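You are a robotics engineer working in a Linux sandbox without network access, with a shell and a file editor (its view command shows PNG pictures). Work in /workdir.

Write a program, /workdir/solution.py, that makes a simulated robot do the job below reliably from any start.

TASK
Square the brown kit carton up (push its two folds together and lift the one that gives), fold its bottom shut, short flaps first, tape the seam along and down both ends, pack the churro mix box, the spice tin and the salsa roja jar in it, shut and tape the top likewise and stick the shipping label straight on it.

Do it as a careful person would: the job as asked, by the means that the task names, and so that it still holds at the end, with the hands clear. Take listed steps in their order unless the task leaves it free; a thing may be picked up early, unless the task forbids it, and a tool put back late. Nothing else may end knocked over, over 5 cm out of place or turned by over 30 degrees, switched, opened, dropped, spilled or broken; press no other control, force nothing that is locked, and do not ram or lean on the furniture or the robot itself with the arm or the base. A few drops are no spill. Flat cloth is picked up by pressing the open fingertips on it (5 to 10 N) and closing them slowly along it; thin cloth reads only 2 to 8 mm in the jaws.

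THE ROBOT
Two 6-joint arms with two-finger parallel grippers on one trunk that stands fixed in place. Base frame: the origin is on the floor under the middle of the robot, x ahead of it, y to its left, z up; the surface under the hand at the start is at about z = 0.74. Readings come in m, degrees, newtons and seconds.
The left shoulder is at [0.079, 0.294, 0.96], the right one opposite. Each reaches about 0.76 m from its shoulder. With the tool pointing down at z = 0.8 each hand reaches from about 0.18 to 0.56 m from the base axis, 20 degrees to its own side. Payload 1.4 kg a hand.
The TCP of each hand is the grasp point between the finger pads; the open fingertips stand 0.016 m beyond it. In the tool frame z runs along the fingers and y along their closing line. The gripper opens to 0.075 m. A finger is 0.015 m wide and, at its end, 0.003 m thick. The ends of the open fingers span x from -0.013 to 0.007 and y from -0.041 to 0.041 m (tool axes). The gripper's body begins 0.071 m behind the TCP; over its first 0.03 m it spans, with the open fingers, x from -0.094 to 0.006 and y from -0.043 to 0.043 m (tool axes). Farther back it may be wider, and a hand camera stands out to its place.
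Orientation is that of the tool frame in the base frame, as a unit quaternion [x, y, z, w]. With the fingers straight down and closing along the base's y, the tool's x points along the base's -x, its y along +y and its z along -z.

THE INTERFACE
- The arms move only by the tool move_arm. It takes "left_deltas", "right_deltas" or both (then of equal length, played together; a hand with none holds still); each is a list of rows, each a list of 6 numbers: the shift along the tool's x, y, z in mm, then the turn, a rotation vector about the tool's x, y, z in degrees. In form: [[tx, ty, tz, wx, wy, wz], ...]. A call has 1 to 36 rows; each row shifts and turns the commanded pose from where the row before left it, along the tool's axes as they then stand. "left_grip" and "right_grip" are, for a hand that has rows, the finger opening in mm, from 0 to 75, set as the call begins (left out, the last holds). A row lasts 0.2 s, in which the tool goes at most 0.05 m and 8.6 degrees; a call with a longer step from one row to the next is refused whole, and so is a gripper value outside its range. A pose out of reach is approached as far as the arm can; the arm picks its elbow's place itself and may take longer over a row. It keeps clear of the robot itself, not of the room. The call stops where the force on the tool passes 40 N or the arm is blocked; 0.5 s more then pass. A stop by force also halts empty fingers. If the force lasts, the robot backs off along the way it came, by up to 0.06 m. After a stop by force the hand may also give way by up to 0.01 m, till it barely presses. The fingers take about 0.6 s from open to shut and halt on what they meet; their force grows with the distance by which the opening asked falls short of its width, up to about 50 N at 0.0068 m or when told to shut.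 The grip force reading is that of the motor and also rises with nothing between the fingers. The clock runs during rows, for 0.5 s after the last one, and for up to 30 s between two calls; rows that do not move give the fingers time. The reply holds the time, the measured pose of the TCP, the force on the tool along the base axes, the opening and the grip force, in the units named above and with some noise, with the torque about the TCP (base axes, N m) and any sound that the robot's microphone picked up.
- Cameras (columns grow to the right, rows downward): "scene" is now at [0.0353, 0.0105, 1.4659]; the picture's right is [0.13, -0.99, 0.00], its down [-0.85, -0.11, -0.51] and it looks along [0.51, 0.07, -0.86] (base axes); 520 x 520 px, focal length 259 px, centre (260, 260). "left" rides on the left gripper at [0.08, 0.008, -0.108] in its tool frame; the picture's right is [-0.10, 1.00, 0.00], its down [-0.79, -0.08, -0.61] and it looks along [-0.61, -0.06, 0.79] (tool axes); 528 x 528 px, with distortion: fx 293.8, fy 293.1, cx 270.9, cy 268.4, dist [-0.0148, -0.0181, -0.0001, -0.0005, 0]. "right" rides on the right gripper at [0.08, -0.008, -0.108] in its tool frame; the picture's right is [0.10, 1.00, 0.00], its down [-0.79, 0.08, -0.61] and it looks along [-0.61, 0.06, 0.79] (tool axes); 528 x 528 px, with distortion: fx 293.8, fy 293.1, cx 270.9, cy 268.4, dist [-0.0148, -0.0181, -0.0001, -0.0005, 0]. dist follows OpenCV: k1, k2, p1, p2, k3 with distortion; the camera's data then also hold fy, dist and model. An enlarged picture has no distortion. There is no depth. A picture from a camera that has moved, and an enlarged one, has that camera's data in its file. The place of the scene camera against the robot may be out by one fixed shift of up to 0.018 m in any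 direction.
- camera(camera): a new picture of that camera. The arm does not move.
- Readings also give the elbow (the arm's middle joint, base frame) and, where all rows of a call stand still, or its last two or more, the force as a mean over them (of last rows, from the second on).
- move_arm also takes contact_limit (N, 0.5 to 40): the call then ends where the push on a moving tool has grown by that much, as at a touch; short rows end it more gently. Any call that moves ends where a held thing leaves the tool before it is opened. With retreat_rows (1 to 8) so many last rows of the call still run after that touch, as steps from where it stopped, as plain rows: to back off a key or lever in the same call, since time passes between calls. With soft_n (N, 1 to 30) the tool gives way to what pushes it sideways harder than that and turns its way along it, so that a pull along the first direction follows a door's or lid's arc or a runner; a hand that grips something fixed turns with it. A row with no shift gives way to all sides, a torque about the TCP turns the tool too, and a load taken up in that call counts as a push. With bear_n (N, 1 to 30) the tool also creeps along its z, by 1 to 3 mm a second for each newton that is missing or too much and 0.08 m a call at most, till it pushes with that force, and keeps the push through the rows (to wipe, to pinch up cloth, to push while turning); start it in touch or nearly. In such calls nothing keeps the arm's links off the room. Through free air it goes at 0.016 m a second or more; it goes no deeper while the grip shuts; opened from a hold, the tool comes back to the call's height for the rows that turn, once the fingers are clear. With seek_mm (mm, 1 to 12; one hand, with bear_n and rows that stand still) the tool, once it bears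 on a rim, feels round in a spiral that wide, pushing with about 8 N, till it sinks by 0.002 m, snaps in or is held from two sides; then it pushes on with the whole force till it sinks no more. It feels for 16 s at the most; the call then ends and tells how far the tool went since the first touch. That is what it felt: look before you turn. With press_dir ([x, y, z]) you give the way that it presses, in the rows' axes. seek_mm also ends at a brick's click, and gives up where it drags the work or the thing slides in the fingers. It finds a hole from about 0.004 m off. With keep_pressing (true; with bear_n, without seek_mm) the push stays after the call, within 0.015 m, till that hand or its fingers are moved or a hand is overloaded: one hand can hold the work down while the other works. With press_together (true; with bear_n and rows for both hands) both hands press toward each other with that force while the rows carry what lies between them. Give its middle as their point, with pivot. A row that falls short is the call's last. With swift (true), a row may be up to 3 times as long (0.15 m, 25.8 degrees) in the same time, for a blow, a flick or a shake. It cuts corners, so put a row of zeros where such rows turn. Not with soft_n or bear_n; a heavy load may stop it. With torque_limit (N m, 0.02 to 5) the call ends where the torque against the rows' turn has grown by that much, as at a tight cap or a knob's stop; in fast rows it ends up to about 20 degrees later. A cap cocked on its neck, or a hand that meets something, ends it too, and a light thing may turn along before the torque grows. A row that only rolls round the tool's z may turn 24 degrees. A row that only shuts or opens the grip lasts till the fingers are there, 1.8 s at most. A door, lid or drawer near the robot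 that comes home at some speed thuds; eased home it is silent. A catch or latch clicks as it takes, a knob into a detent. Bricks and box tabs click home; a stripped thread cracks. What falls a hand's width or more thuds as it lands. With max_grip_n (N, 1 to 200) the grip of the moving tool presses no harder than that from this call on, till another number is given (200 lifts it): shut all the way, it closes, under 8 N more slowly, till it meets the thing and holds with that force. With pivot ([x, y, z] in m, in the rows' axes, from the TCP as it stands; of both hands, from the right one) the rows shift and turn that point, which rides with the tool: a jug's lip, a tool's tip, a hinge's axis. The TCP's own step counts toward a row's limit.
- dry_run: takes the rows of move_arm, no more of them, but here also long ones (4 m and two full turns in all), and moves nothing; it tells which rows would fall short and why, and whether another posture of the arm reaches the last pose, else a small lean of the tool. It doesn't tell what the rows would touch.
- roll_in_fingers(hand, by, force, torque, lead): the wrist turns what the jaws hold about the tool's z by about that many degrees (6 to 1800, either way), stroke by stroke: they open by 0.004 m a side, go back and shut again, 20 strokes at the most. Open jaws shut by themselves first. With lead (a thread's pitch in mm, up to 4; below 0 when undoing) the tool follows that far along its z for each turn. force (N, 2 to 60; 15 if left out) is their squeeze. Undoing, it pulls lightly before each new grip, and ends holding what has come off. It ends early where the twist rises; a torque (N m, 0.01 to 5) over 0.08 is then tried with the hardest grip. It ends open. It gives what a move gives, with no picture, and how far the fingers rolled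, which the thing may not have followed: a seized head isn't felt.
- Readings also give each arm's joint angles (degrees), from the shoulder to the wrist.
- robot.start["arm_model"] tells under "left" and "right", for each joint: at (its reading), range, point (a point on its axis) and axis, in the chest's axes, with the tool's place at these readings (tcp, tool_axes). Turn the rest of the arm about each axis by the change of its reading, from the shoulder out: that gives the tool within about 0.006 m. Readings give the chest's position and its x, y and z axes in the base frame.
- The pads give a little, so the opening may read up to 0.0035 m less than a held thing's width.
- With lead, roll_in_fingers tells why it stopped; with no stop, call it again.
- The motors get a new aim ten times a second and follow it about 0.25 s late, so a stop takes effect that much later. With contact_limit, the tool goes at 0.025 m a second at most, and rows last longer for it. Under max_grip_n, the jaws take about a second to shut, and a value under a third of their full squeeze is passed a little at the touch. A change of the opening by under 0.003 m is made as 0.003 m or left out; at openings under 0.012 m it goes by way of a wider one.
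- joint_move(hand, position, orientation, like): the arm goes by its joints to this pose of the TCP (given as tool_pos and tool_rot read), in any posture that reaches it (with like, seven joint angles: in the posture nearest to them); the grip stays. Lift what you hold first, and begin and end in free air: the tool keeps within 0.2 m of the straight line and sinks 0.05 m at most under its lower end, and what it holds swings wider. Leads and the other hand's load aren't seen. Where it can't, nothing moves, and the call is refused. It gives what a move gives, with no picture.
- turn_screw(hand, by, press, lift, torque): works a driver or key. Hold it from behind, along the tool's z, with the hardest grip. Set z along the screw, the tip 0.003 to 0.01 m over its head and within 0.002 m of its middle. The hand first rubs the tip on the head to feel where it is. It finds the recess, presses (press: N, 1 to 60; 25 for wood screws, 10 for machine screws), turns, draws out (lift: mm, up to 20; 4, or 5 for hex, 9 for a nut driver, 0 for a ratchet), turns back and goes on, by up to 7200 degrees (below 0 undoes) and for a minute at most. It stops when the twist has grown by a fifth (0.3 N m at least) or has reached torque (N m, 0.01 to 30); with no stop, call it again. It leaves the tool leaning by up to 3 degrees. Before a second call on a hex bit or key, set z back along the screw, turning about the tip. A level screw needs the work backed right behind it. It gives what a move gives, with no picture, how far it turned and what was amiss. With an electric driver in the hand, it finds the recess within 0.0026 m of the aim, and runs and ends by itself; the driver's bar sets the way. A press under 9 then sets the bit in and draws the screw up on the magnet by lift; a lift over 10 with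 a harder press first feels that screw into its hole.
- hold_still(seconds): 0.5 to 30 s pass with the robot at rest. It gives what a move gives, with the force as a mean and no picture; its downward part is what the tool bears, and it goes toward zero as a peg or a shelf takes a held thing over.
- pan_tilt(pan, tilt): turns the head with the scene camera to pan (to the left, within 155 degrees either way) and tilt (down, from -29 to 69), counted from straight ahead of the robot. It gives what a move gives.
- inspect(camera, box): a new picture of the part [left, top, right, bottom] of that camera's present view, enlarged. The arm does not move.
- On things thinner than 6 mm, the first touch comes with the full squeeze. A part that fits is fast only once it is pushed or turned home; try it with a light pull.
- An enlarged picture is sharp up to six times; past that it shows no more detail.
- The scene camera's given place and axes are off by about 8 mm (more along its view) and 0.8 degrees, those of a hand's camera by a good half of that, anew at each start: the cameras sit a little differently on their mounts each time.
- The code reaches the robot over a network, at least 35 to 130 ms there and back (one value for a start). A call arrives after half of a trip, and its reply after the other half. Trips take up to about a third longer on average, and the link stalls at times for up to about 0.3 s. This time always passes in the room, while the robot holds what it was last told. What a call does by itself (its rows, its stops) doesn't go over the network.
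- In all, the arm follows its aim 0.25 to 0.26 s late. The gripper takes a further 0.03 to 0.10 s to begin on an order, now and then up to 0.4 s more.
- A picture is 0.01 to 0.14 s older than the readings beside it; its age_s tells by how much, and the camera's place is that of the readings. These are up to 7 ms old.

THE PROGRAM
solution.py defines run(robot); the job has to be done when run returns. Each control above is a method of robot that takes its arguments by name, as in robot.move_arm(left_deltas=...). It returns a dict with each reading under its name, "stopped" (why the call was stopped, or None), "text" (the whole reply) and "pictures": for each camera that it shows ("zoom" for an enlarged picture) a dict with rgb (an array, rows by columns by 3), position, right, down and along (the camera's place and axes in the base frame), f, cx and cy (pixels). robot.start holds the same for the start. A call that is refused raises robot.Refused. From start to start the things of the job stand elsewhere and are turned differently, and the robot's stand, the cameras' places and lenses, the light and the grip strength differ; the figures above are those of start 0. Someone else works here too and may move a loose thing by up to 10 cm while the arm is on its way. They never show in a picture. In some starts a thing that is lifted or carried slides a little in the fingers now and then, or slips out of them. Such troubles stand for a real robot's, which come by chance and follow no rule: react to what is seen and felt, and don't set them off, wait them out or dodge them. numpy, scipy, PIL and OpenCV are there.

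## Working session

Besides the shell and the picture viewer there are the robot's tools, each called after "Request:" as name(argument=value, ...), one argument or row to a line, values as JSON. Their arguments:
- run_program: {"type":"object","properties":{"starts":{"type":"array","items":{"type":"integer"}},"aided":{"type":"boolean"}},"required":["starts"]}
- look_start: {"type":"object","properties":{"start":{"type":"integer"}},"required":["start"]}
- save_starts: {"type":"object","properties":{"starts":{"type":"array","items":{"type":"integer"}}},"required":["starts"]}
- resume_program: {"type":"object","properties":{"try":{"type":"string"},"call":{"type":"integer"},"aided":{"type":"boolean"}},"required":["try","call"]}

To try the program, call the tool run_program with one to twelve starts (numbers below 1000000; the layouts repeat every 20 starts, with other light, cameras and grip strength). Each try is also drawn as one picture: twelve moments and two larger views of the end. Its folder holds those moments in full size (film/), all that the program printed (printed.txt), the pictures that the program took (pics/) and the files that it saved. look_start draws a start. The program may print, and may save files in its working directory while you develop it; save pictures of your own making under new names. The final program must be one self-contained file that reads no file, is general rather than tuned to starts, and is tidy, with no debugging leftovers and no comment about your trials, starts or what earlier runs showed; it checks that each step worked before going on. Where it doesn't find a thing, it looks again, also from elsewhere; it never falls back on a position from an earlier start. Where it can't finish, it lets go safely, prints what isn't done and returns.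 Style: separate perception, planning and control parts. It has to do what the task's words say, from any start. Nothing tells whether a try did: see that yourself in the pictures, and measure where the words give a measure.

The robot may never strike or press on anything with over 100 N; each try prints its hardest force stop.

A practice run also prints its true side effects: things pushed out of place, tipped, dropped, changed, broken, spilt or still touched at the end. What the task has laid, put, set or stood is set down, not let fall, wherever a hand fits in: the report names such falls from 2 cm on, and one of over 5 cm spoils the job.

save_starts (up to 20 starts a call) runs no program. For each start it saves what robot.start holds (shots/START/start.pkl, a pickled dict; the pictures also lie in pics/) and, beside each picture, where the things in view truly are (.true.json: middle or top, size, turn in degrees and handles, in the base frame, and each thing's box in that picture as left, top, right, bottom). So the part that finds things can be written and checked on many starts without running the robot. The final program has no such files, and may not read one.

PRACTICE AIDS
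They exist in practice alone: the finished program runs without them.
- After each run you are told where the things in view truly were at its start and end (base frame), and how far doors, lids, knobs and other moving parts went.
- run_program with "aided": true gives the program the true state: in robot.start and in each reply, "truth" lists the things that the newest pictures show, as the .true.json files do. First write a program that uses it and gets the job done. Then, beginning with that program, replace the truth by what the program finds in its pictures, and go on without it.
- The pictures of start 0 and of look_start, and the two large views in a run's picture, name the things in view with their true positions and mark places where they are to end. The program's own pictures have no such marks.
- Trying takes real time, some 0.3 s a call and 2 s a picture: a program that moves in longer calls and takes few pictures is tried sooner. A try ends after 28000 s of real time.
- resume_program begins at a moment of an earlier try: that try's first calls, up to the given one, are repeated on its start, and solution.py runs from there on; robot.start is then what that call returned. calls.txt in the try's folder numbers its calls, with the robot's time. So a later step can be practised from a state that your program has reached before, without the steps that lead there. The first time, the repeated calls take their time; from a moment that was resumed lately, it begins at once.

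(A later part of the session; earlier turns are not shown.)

```bash
cd /workdir; sed -n '1,75p' src/54_carton.py; sed -n '/^def on_flap/,/^def plan_creasing/p' src/54_carton.py; sed -n '/^def against_flap/,/^def plan_overbending/p' src/54_carton.py; cat dev/m5.py | head -30
```

```text
# ======================================================================================
# Planning: strokes on the carton
# ======================================================================================

SKID = .006  # so far open, the right hand's lower finger rides on the table and the upper one meets the fold
FOLD_TIPS = {LEFT: fingertip(0, -1), RIGHT: fingertip(SKID, 1)}
SQUEEZE, CARTON_WEIGHT = 10., .9


def poses_of(aims):
    return np.array([aim.T for aim in aims])


def fold_aim(carton, hand, style, along, up, force=(0, 0), lean=51):
    """A fingertip at a place in the carton's cross-section."""
    tilt, skew = style
    R = rot(Z, skew) @ rot(X, tilt) @ frame(SIDE[hand] * sin(lean) * X - cos(lean) * Z, -Y)
    return Aim(carton.ground @ placed(R, FOLD_TIPS[hand], np.array([along, 0, up])),
               carton.ground[:3, :3] @ [force[0], 0, force[1]], FOLD_TIPS[hand])


def raising(carton, styles, corner, push, slack=0.):
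    """Both hands on the two folds at this corner angle, pushed toward each other."""
    fold = np.array([LENGTH / 2, BOARD]) + (BREADTH + slack) * np.array([cos(corner), sin(corner)])
    force = push * unit(fold + [LENGTH / 2, 0])
    lean = np.interp(corner, [50, 100], [51, 62])
    return {LEFT: fold_aim(carton, LEFT, styles[LEFT], -LENGTH / 2 - slack, .002, (force[0], -3), lean),
            RIGHT: fold_aim(carton, RIGHT, styles[RIGHT], *fold, -force)}


def skidding(carton, styles, off, up, push=0., press=0.):
    """Both hands beside the folds of the flat carton."""
    return {LEFT: fold_aim(carton, LEFT, styles[LEFT], -LENGTH / 2 - off, .002 + up, (push, -press)),
            RIGHT: fold_aim(carton, RIGHT, styles[RIGHT], LENGTH / 2 + BREADTH + off, .007 + up, (-push, -press))}


def squaring_strokes(carton, styles):
    steps = [skidding(carton, styles, .02, up) for up in (.04, 0)] + [raising(carton, styles, c, 0) for c in (30, 70, 100, 135)]
    return {hand: poses_of([step[hand] for step in steps]) for hand in HANDS}


def plan_squaring(places, table, solids):
    """For each place of the flat carton: each hand's tilt and skew for squaring it there, and a score."""
    styles = {LEFT: [(tilt, skew) for tilt in (0, 10, 20) for skew in (-15, 0, 15)], RIGHT: [(0, skew) for skew in (-25, -12, 0)]}
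    origin = Carton((0, 0, 0), corner=FLAT)
    strokes = {hand: np.array([squaring_strokes(origin, dict.fromkeys(HANDS, style))[hand] for style in styles[hand]])
               for hand in HANDS}
    dislikes = {hand: np.abs(np.array(styles[hand]) - [10 * (hand == LEFT), 0]).sum(1) / 100 for hand in HANDS}
    outline = edge_points(origin.faces())
    for place in places:
        T = planar(*place, 0)
        if min(apply(T, [[-.14, 0, 0], [.29, 0, 0]])[:, 0]) < table[0] + .04 or clearance(apply(T, outline), .008, solids[1:]) < 0:
            yield None, -9
        else:
            scores = {hand: graded(merit(hand, T @ strokes[hand], hand_balls(0), solids, .005), dislikes[hand]) for hand in HANDS}
            yield {hand: styles[hand][scores[hand].argmax()] for hand in HANDS}, sum(s.max() for s in scores.values())


def attitudes(directions, rolls=range(0, 360, 30)):
    return np.array([frame(z, Z + .01 * Y) @ rot(Z, roll) for z in directions for roll in rolls])


def cone(axis, angles):
    """Directions at these angles from an axis."""
    axes = frame(axis, np.array([.3, .5, .8]))
    return [axes @ (sin(a) * heading(b) + cos(a) * Z) for a in angles for b in np.arange(0, 360, min(360, 15 / (sin(a) + .01)))]


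def touching(hand, strokes, boards, solids, width=0., spare=0.):
    """The merit of strokes (n, steps, 4, 4) in which only the tips may touch each step's boards, or come within the spare distance."""
    balls = hand_balls(width)
    merits = merit(hand, strokes, balls, solids, .012)
    away = np.linalg.norm(balls[:, None, :3] - [fingertip(width, finger) for finger in (-1, 1)], axis=-1).min(1)
def on_flap(carton, wall, angle, radius, along=0.):
    """A point on the outside of an upper flap that is folded in by the angle, and the way to push it."""
    out = {"left": -X, "right": X, "front": Y, "back": -Y}[wall]
    hinge = out * LENGTH / 2 + (SHORT_HINGE - LONG_HINGE) * Z if wall in SHORT else out * BREADTH / 2
    normal = out * cos(angle) + Z * sin(angle)
    point = hinge + radius * (Z * cos(angle) - out * sin(angle)) + BOARD * normal + along * (Y if wall in SHORT else X)
    return apply(carton.lid, point), -carton.lid[:3, :3] @ normal


def against_flap(carton, wall, steps, axes, along):
    """For shut fingers with axes (n, steps or 1, 3, 3) that just touch a flap at each angle and radius: the strokes, the flap's
    normals, how far the tips stay off it because its edge meets the fingers' side, and the ways in which they push."""
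    points, normals = map(np.array, zip(*(on_flap(carton, wall, angle, radius, along) for angle, radius in steps)))
    radial = np.array([on_flap(carton, wall, angle, radius + 1, along)[0] for angle, radius in steps]) - points
    strokes = at_tips(axes, points)
    out, ahead = (np.einsum("nsij,si->nsj", strokes[..., :3, :3], axis) @ (finger_edges(0) - fingertip()).T for axis in (radial, normals))
    off, more = (np.where(out < reach - np.array(steps)[:, 1:], ahead, 0).max(-1) for reach in (FLAP, FLAP + .01))
    strokes[..., :3, 3] -= off[..., None] * normals
    return strokes, normals, off, unit(.01 * normals - (more - off)[..., None] * radial)


CREASED = 27  # the angle at which a short flap rests after its creasing


def plan_creasing(carton, wall, solids):
def against_flap(carton, wall, steps, axes, along):
    """For shut fingers with axes (n, steps or 1, 3, 3) that just touch a flap at each angle and radius: the strokes, the flap's
    normals, how far the tips stay off it because its edge meets the fingers' side, and the ways in which they push."""
    points, normals = map(np.array, zip(*(on_flap(carton, wall, angle, radius, along) for angle, radius in steps)))
    radial = np.array([on_flap(carton, wall, angle, radius + 1, along)[0] for angle, radius in steps]) - points
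    strokes = at_tips(axes, points)
    out, ahead = (np.einsum("nsij,si->nsj", strokes[..., :3, :3], axis) @ (finger_edges(0) - fingertip()).T for axis in (radial, normals))
    off, more = (np.where(out < reach - np.array(steps)[:, 1:], ahead, 0).max(-1) for reach in (FLAP, FLAP + .01))
    strokes[..., :3, 3] -= off[..., None] * normals
    return strokes, normals, off, unit(.01 * normals - (more - off)[..., None] * radial)


CREASED = 27  # the angle at which a short flap rests after its creasing


def plan_creasing(carton, wall, solids):
    """Bending a flap in between the jaws, which unlike a push cannot set a loose carton askew."""
    plans = []
    for deepest in (54, 50, 45):
        bends = -np.array([0, .33 * deepest, .66 * deepest, deepest, CREASED])
        plan, score = plan_flap_grip(carton, 1, wall, np.array([carton.T] * len(bends)), bends, solids)
        plans.append((plan, score + (deepest - 47) / 10 * (score > -9)))
    return max(plans, key=lambda plan: plan[1])


def plan_overbending(carton, solids):
import sys;sys.path.insert(0,'lib')
from core import *
import time
S=Room().without()
for stance in (ON_FLAPS,ON_BOTTOM):
  for place in [(.425,-.165,-82),(.425,-.095,-85),(.4,-.035,-90),(.37,-.035,-90),(.4,-.1,-80),(.4,-.04,-78),(.37,-.1,-70),(.4,-.16,-75),(.37,-.05,-68),(.47,-.165,-82),(.47,-.05,-85)]:
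    c=Carton(place,stance);t=time.time();out=[]
    for wall in SHORT:
        (h,p),s=plan_creasing(c,wall,S);out.append('%s %5.2f bend %2.0f'%(h[0],s,gap(p[0],p[3])[1]));c=c.but(short=np.where(np.equal(SHORT,wall),CREASED,c.short)) if 0 else c.but(short=(CREASED,0))
    print(stance[7:11],place,out,'over %.2f'%plan_overbending(c,S)[1],'long %.2f'%plan_long_flaps(c.but(short=90),S)[1],'%.1fs'%(time.time()-t))
```

```bash
cd /workdir; sed -n '75,135p' src/54_carton.py; sed -n '110,172p' src/50_room.py; cat src/58_places.py
```

```text
    away = np.linalg.norm(balls[:, None, :3] - [fingertip(width, finger) for finger in (-1, 1)], axis=-1).min(1)
    body = np.c_[balls[:, :3], balls[:, 3] + np.minimum(.08 * away - .002, .004)][away > .012]
    for k, step in enumerate(boards):
        keep = merits > 0
        middles, radii = arm_balls(hand, inverse(hand, strokes[keep, k])[0], body)
        merits[keep] = np.minimum(merits[keep], (clearance(middles, radii, step) + .005 - spare) / (.008 + spare))
    return merits


def at_tips(axes, points, tip=fingertip()):
    """Tool poses (n, steps, 4, 4) with axes (n, steps or 1, 3, 3) that have the tip at the points (steps, 3)."""
    axes = np.broadcast_to(axes, (len(axes), len(points), 3, 3))
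    poses = np.broadcast_to(np.eye(4), axes.shape[:2] + (4, 4)).copy()
    poses[..., :3, :3], poses[..., :3, 3] = axes, points - axes @ tip
    return poses


def approached(strokes, shifts, steps=(0,)):
    """Strokes (n, steps, 4, 4) followed by the poses from which they are begun or to which they are left."""
    extra = strokes[:, steps].copy()
    extra[..., :3, 3] += shifts
    return np.concatenate([strokes, extra], 1)


def graded(merits, dislikes):
    return np.where(merits > 0, merits - dislikes, -9)


def pick(strokes, merits, dislikes):
    scores = graded(merits, dislikes)
    return strokes[scores.argmax()], scores.max()


def pick_pair(strokes, scores, balls, enough=.03):
    """The best stroke of each hand among those in which the two arms keep apart, step by step."""
    best, bodies = {}, {}
    for hand in HANDS:
        usable = np.flatnonzero(scores[hand] > -9)
        if not len(usable):
            return None, -9
        middles, radii = arm_balls(hand, inverse(hand, strokes[hand][usable])[0], balls[hand])
        intrusion = (radii - SIDE[hand] * middles[..., 1]).max(-1).mean(-1)
        chosen = np.union1d(*(np.argsort(weight * intrusion - scores[hand][usable])[:12] for weight in (0, 25)))
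        best[hand], bodies[hand] = usable[chosen], (middles[chosen], radii)
    room = np.array([apart((middles, bodies[LEFT][1]), bodies[RIGHT]).min(-1) for middles in bodies[LEFT][0]])
    joint = graded(np.minimum(1.5 * room / enough - .5, 1), 1 - (scores[LEFT][best[LEFT], None] + scores[RIGHT][best[RIGHT]]) / 2)
    chosen = np.unravel_index(joint.argmax(), joint.shape)
    return {hand: strokes[hand][best[hand][k]] for hand, k in zip(HANDS, chosen)}, joint.max()


PAD_SLANTS = [(0, 0)] + [(r * cos(a), r * sin(a)) for r in (7, 14) for a in range(0, 360, 45)]  # up to here the rubber meets a board
BARE_SLANTS = [(r * cos(a), r * sin(a)) for r in (28, 42, 55) for a in range(0, 360, 45)]


def slanted(normal, slants, rolls=range(0, 360, 30)):
    """Tool axes that lean from a board's inward normal by these angles toward the tool's x and y, and how far they lean."""
    leans = np.array([turn([y, -x, 0]) for x, y in slants])
    return (attitudes([normal], rolls)[:, None] @ leans).reshape(-1, 3, 3), np.tile(np.linalg.norm(slants, axis=1), len(rolls))


def sliding_way(flat, goal, solids):


def joint_line(hand, a, b, step=.02):
    """Joint angles from a to b, so close that no part of the arm jumps farther than the step."""
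    travel = np.radians(np.abs(b - a)) @ [.5, .5, .4, .28, .22, .14]
    return np.linspace(a, b, 2 + int(travel / step))


def find_route(hand, start, goal, balls, solids, other, known=(), ample=.025):
    """Joint waypoints from start to goal that keep clear of the obstacles and of the other arm's balls; known ones are tried too."""
    def room(q):
        own = arm_balls(hand, q, balls)
        return np.minimum(clearance(*own, solids), apart(own, other) - .01)

    ends = np.array([start, goal])
    end_room, end_tools = room(ends), forward(hand, ends)

    def passable(q):
        away = np.linalg.norm(forward(hand, q)[:, None, :3, 3] - end_tools[:, :3, 3], axis=-1)
        return room(q) >= np.minimum((end_room - .003 + .15 * away).min(1), ample)

    if passable(joint_line(hand, start, goal)).all():
        return [start, goal]
    random = np.random.default_rng(0)
    near = [shifted(backed(T, back), up * Z) for T in end_tools for back in (0, .05, .1) for up in (0, .05, .11, .2)]
    q, margin = inverse(hand, np.array(near))
    nodes = np.vstack([ends, q[margin > 1], rest_angles(hand), *known])
    blocked = set()
    for count in (30, 80, 150):
        mixes = start + (goal - start) * random.uniform(-.1, 1.1, (count, 6)) + random.normal(0, 1, (count, 6)) * [15, 20, 20, 25, 20, 20]
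        mixes = np.clip(mixes, LIMITS[:, 0] + 3, LIMITS[:, 1] - 3)
        mixes = mixes[np.abs(inverse(hand, forward(hand, mixes))[0] - mixes).max(1) < .1]
        nodes = np.vstack([nodes, mixes[passable(mixes)]])
        cost = np.linalg.norm((nodes[:, None] - nodes) * [1.5, 1.5, 1.2, .8, .7, .5], axis=-1) + 15
        queue, done = [(cost[0, 1], 0., [0])], set()
        for _ in range(400):
            if not queue:
                break
            _, length, path = heapq.heappop(queue)
            last, leg = path[-1], tuple(path[-2:])
            if last in done or leg in blocked:
                continue
            if len(leg) == 2 and not passable(joint_line(hand, *nodes[list(leg)])).all():
                blocked.add(leg)
                continue
            if last == 1:
                return list(nodes[path])
            done.add(last)
            for k in set(range(len(nodes))) - done:
                heapq.heappush(queue, (length + cost[last, k] + cost[k, 1] * (k != 1), length + cost[last, k], path + [k]))
    if ample > .02:
        return find_route(hand, start, goal, balls, solids, other, known, .012)
    raise Failure(f"no clear way for the {hand} arm")


def rest_pose(hand):
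    """Where a hand waits, out of the way and of the cameras' sight."""
    out = heading(55 * SIDE[hand])
    return pose([.06, .3 * SIDE[hand], 1.03] + .27 * out, frame(-Z + .15 * out, -out))


def rest_angles(hand):
    return inverse(hand, rest_pose(hand))[0]


# ======================================================================================
# Planning: where on the table each part of the job is done
# ======================================================================================

DRIFT = np.array([-.003, .018, -1])  # of the carton's place as it is squared


def plan_with(plan, *arguments, solids, gun):
    """A plan that keeps off the gun if it can."""
    result, score = plan(*arguments, solids + gun)
    return result if score > .1 else plan(*arguments, solids)[0]


def standing_sweep(lying, goal, solids, gun):
    hand, poses = plan_with(plan_standing, lying, goal, solids=solids, gun=gun)
    return Swept([(hand, poses, LEADING_GAP)], [lying, goal, lying.but(place=goal.place)])


def laying_sweep(start, lying, solids, gun):
    poses, lengthwise, width = plan_with(plan_turning, start, lying, -90, solids=solids, gun=gun)
    return Swept([(hand, [shifted(T, -SIDE[hand] * off * along) for T, along in zip(poses[hand], lengthwise) for off in (0, .03)],
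                   width * (hand == LEFT)) for hand in HANDS], [start, lying])


class Places:
    """The carton's places for each part of the job, and what is swept over before and after the bottom is taped."""

    def __init__(self, flat, table, solids, gun):
        front, self.flat = table[0], flat.place
        self.taping = np.array([max(.425, front + .105), -.165, -82])
        self.labelling = [self.taping, self.taping + [0, -.035, 17], self.taping + [0, -.06, 0], self.taping + [0, .08, 0]]
        packings = [Carton((x, y, -90), ON_BOTTOM) for y in (-.035, -.06, -.01) for x in {max(x, front + .1) for x in (.4, .37)}]
        self.packing = max(packings, key=lambda carton: 5 * roominess(carton) + carton.place[0] / 100
                           + min(clearance(surface_points(carton.faces()), 0, solids[1:]), .055)).place
        self.folding = [self.taping, *(np.array([self.packing[0], y, yaw]) for y, yaw in ((-.1, -80), (-.1, -70), (-.16, -75)))]

        def turning_over(place):
            lying = Carton(place, short=90, long=90)
            scores = plan_turning(lying.but(stance=ON_FLAPS), lying, -90, solids)[1], self.upright(lying, solids)[1]
            return min(*scores, .4) - 3 * lying.off(self.taping)

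        shifts = [(0, 0, 0), (0, 0, -8), (0, .03, -4), (0, -.035, -8), (-.03, -.035, -10), (-.03, -.065, -14), (0, -.07, -12)]
        self.turning = max((np.maximum(self.taping + shift, [front + .1, -1, -180]) for shift in shifts), key=turning_over)

        def ranked(places, obstacles, cost):
            plans = [(score - 1.5 * flat.off(place) - .1 * (flat.off(place) > 0) - cost(place), np.array(place), styles, score)
                     for place, (styles, score) in zip(places, plan_squaring(places, table, obstacles))]
            return sorted(plans, key=lambda plan: -plan[0])

        def unwieldy(place):
            return -np.mean([np.clip(self.upright(Carton(place + DRIFT + shift), solids)[1], -1.5, .5) for shift in (0, [-.012, 0, 4])])

        def cramped(place):
            return 12 * max(.425 - place[0] + .0045 * (place[2] + 95), 0) + 4 * max(place[1] + .08, 0)

        grid = itertools.product(np.arange(.37, .51, .03), np.arange(-.23, .02, .03), (-108, -102, -95, -88))
        best = ranked([flat.place, *grid], solids, cramped)[:16]
        costs = {tuple(plan[1]): unwieldy(plan[1]) for plan in best}
        plans = ranked(list(costs), solids, lambda place: costs[place] + .4) + ranked(list(costs), solids + gun, costs.get)
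        rank, self.squaring, styles, self.squaring_score = max(plans, key=lambda plan: plan[0])
        if rank < -3:
            raise Failure("there is no place to square the carton")
        self.early = Swept([(hand, poses, 0) for hand, poses in squaring_strokes(flat.but(place=self.squaring), styles).items()],
                           [flat.but(place=place) for place in sliding_way(flat, self.squaring, solids)])
        lying = Carton(self.squaring + DRIFT)
        self.early += standing_sweep(lying, self.upright(lying, solids)[0], solids, gun) + Swept(cartons=[Carton(self.taping, ON_FLAPS)])
        self.late = self.turning_over_sweep(solids, [])

    def upright(self, lying, solids):
        """Where best to stand the lying carton on its far end, and the score for that."""
        others = [(self.packing[0], y, yaw) for y, yaw in ((-.1, -80), (-.04, -78), (-.1, -70), (-.16, -75), (-.05, -68))]
        plans = []
        for place in [self.taping if lying.loose else self.packing, *others]:
            goal = Carton(place, ON_FLAPS if lying.loose else ON_BOTTOM)
            plans.append((goal, plan_standing(lying, goal, solids)[1] - .15 * bool(plans)))
            if plans[-1][1] > .55:
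                break
        return max(plans, key=lambda plan: plan[1])

    def turning_over_sweep(self, solids, gun):
        lying = Carton(self.turning, short=90, long=90)
        return (laying_sweep(lying.but(stance=ON_FLAPS), lying, solids, gun) + standing_sweep(lying, self.upright(lying, solids)[0], solids, gun)
                + Swept(cartons=[Carton(self.packing, ON_BOTTOM)]))
```

```bash
cd /workdir; ls; wc -l src/*.py
```

```text
build.sh
dd
dev
dry.py
lg
lib
m.png
m2.png
mk.sh
mont.py
pics
runs
shots
solution.py
src
start0
t0.py
tr
tt
   119 src/00_geometry.py
   123 src/10_arm.py
   122 src/20_things.py
   293 src/30_vision.py
   119 src/35_find.py
   114 src/40_calibration.py
   172 src/50_room.py
   126 src/52_handling.py
   403 src/54_carton.py
   125 src/56_packing.py
    85 src/58_places.py
   256 src/60_rig.py
   211 src/70_bench.py
    60 src/75_roller.py
   558 src/80_job.py
    16 src/90_run.py
  2902 total
```

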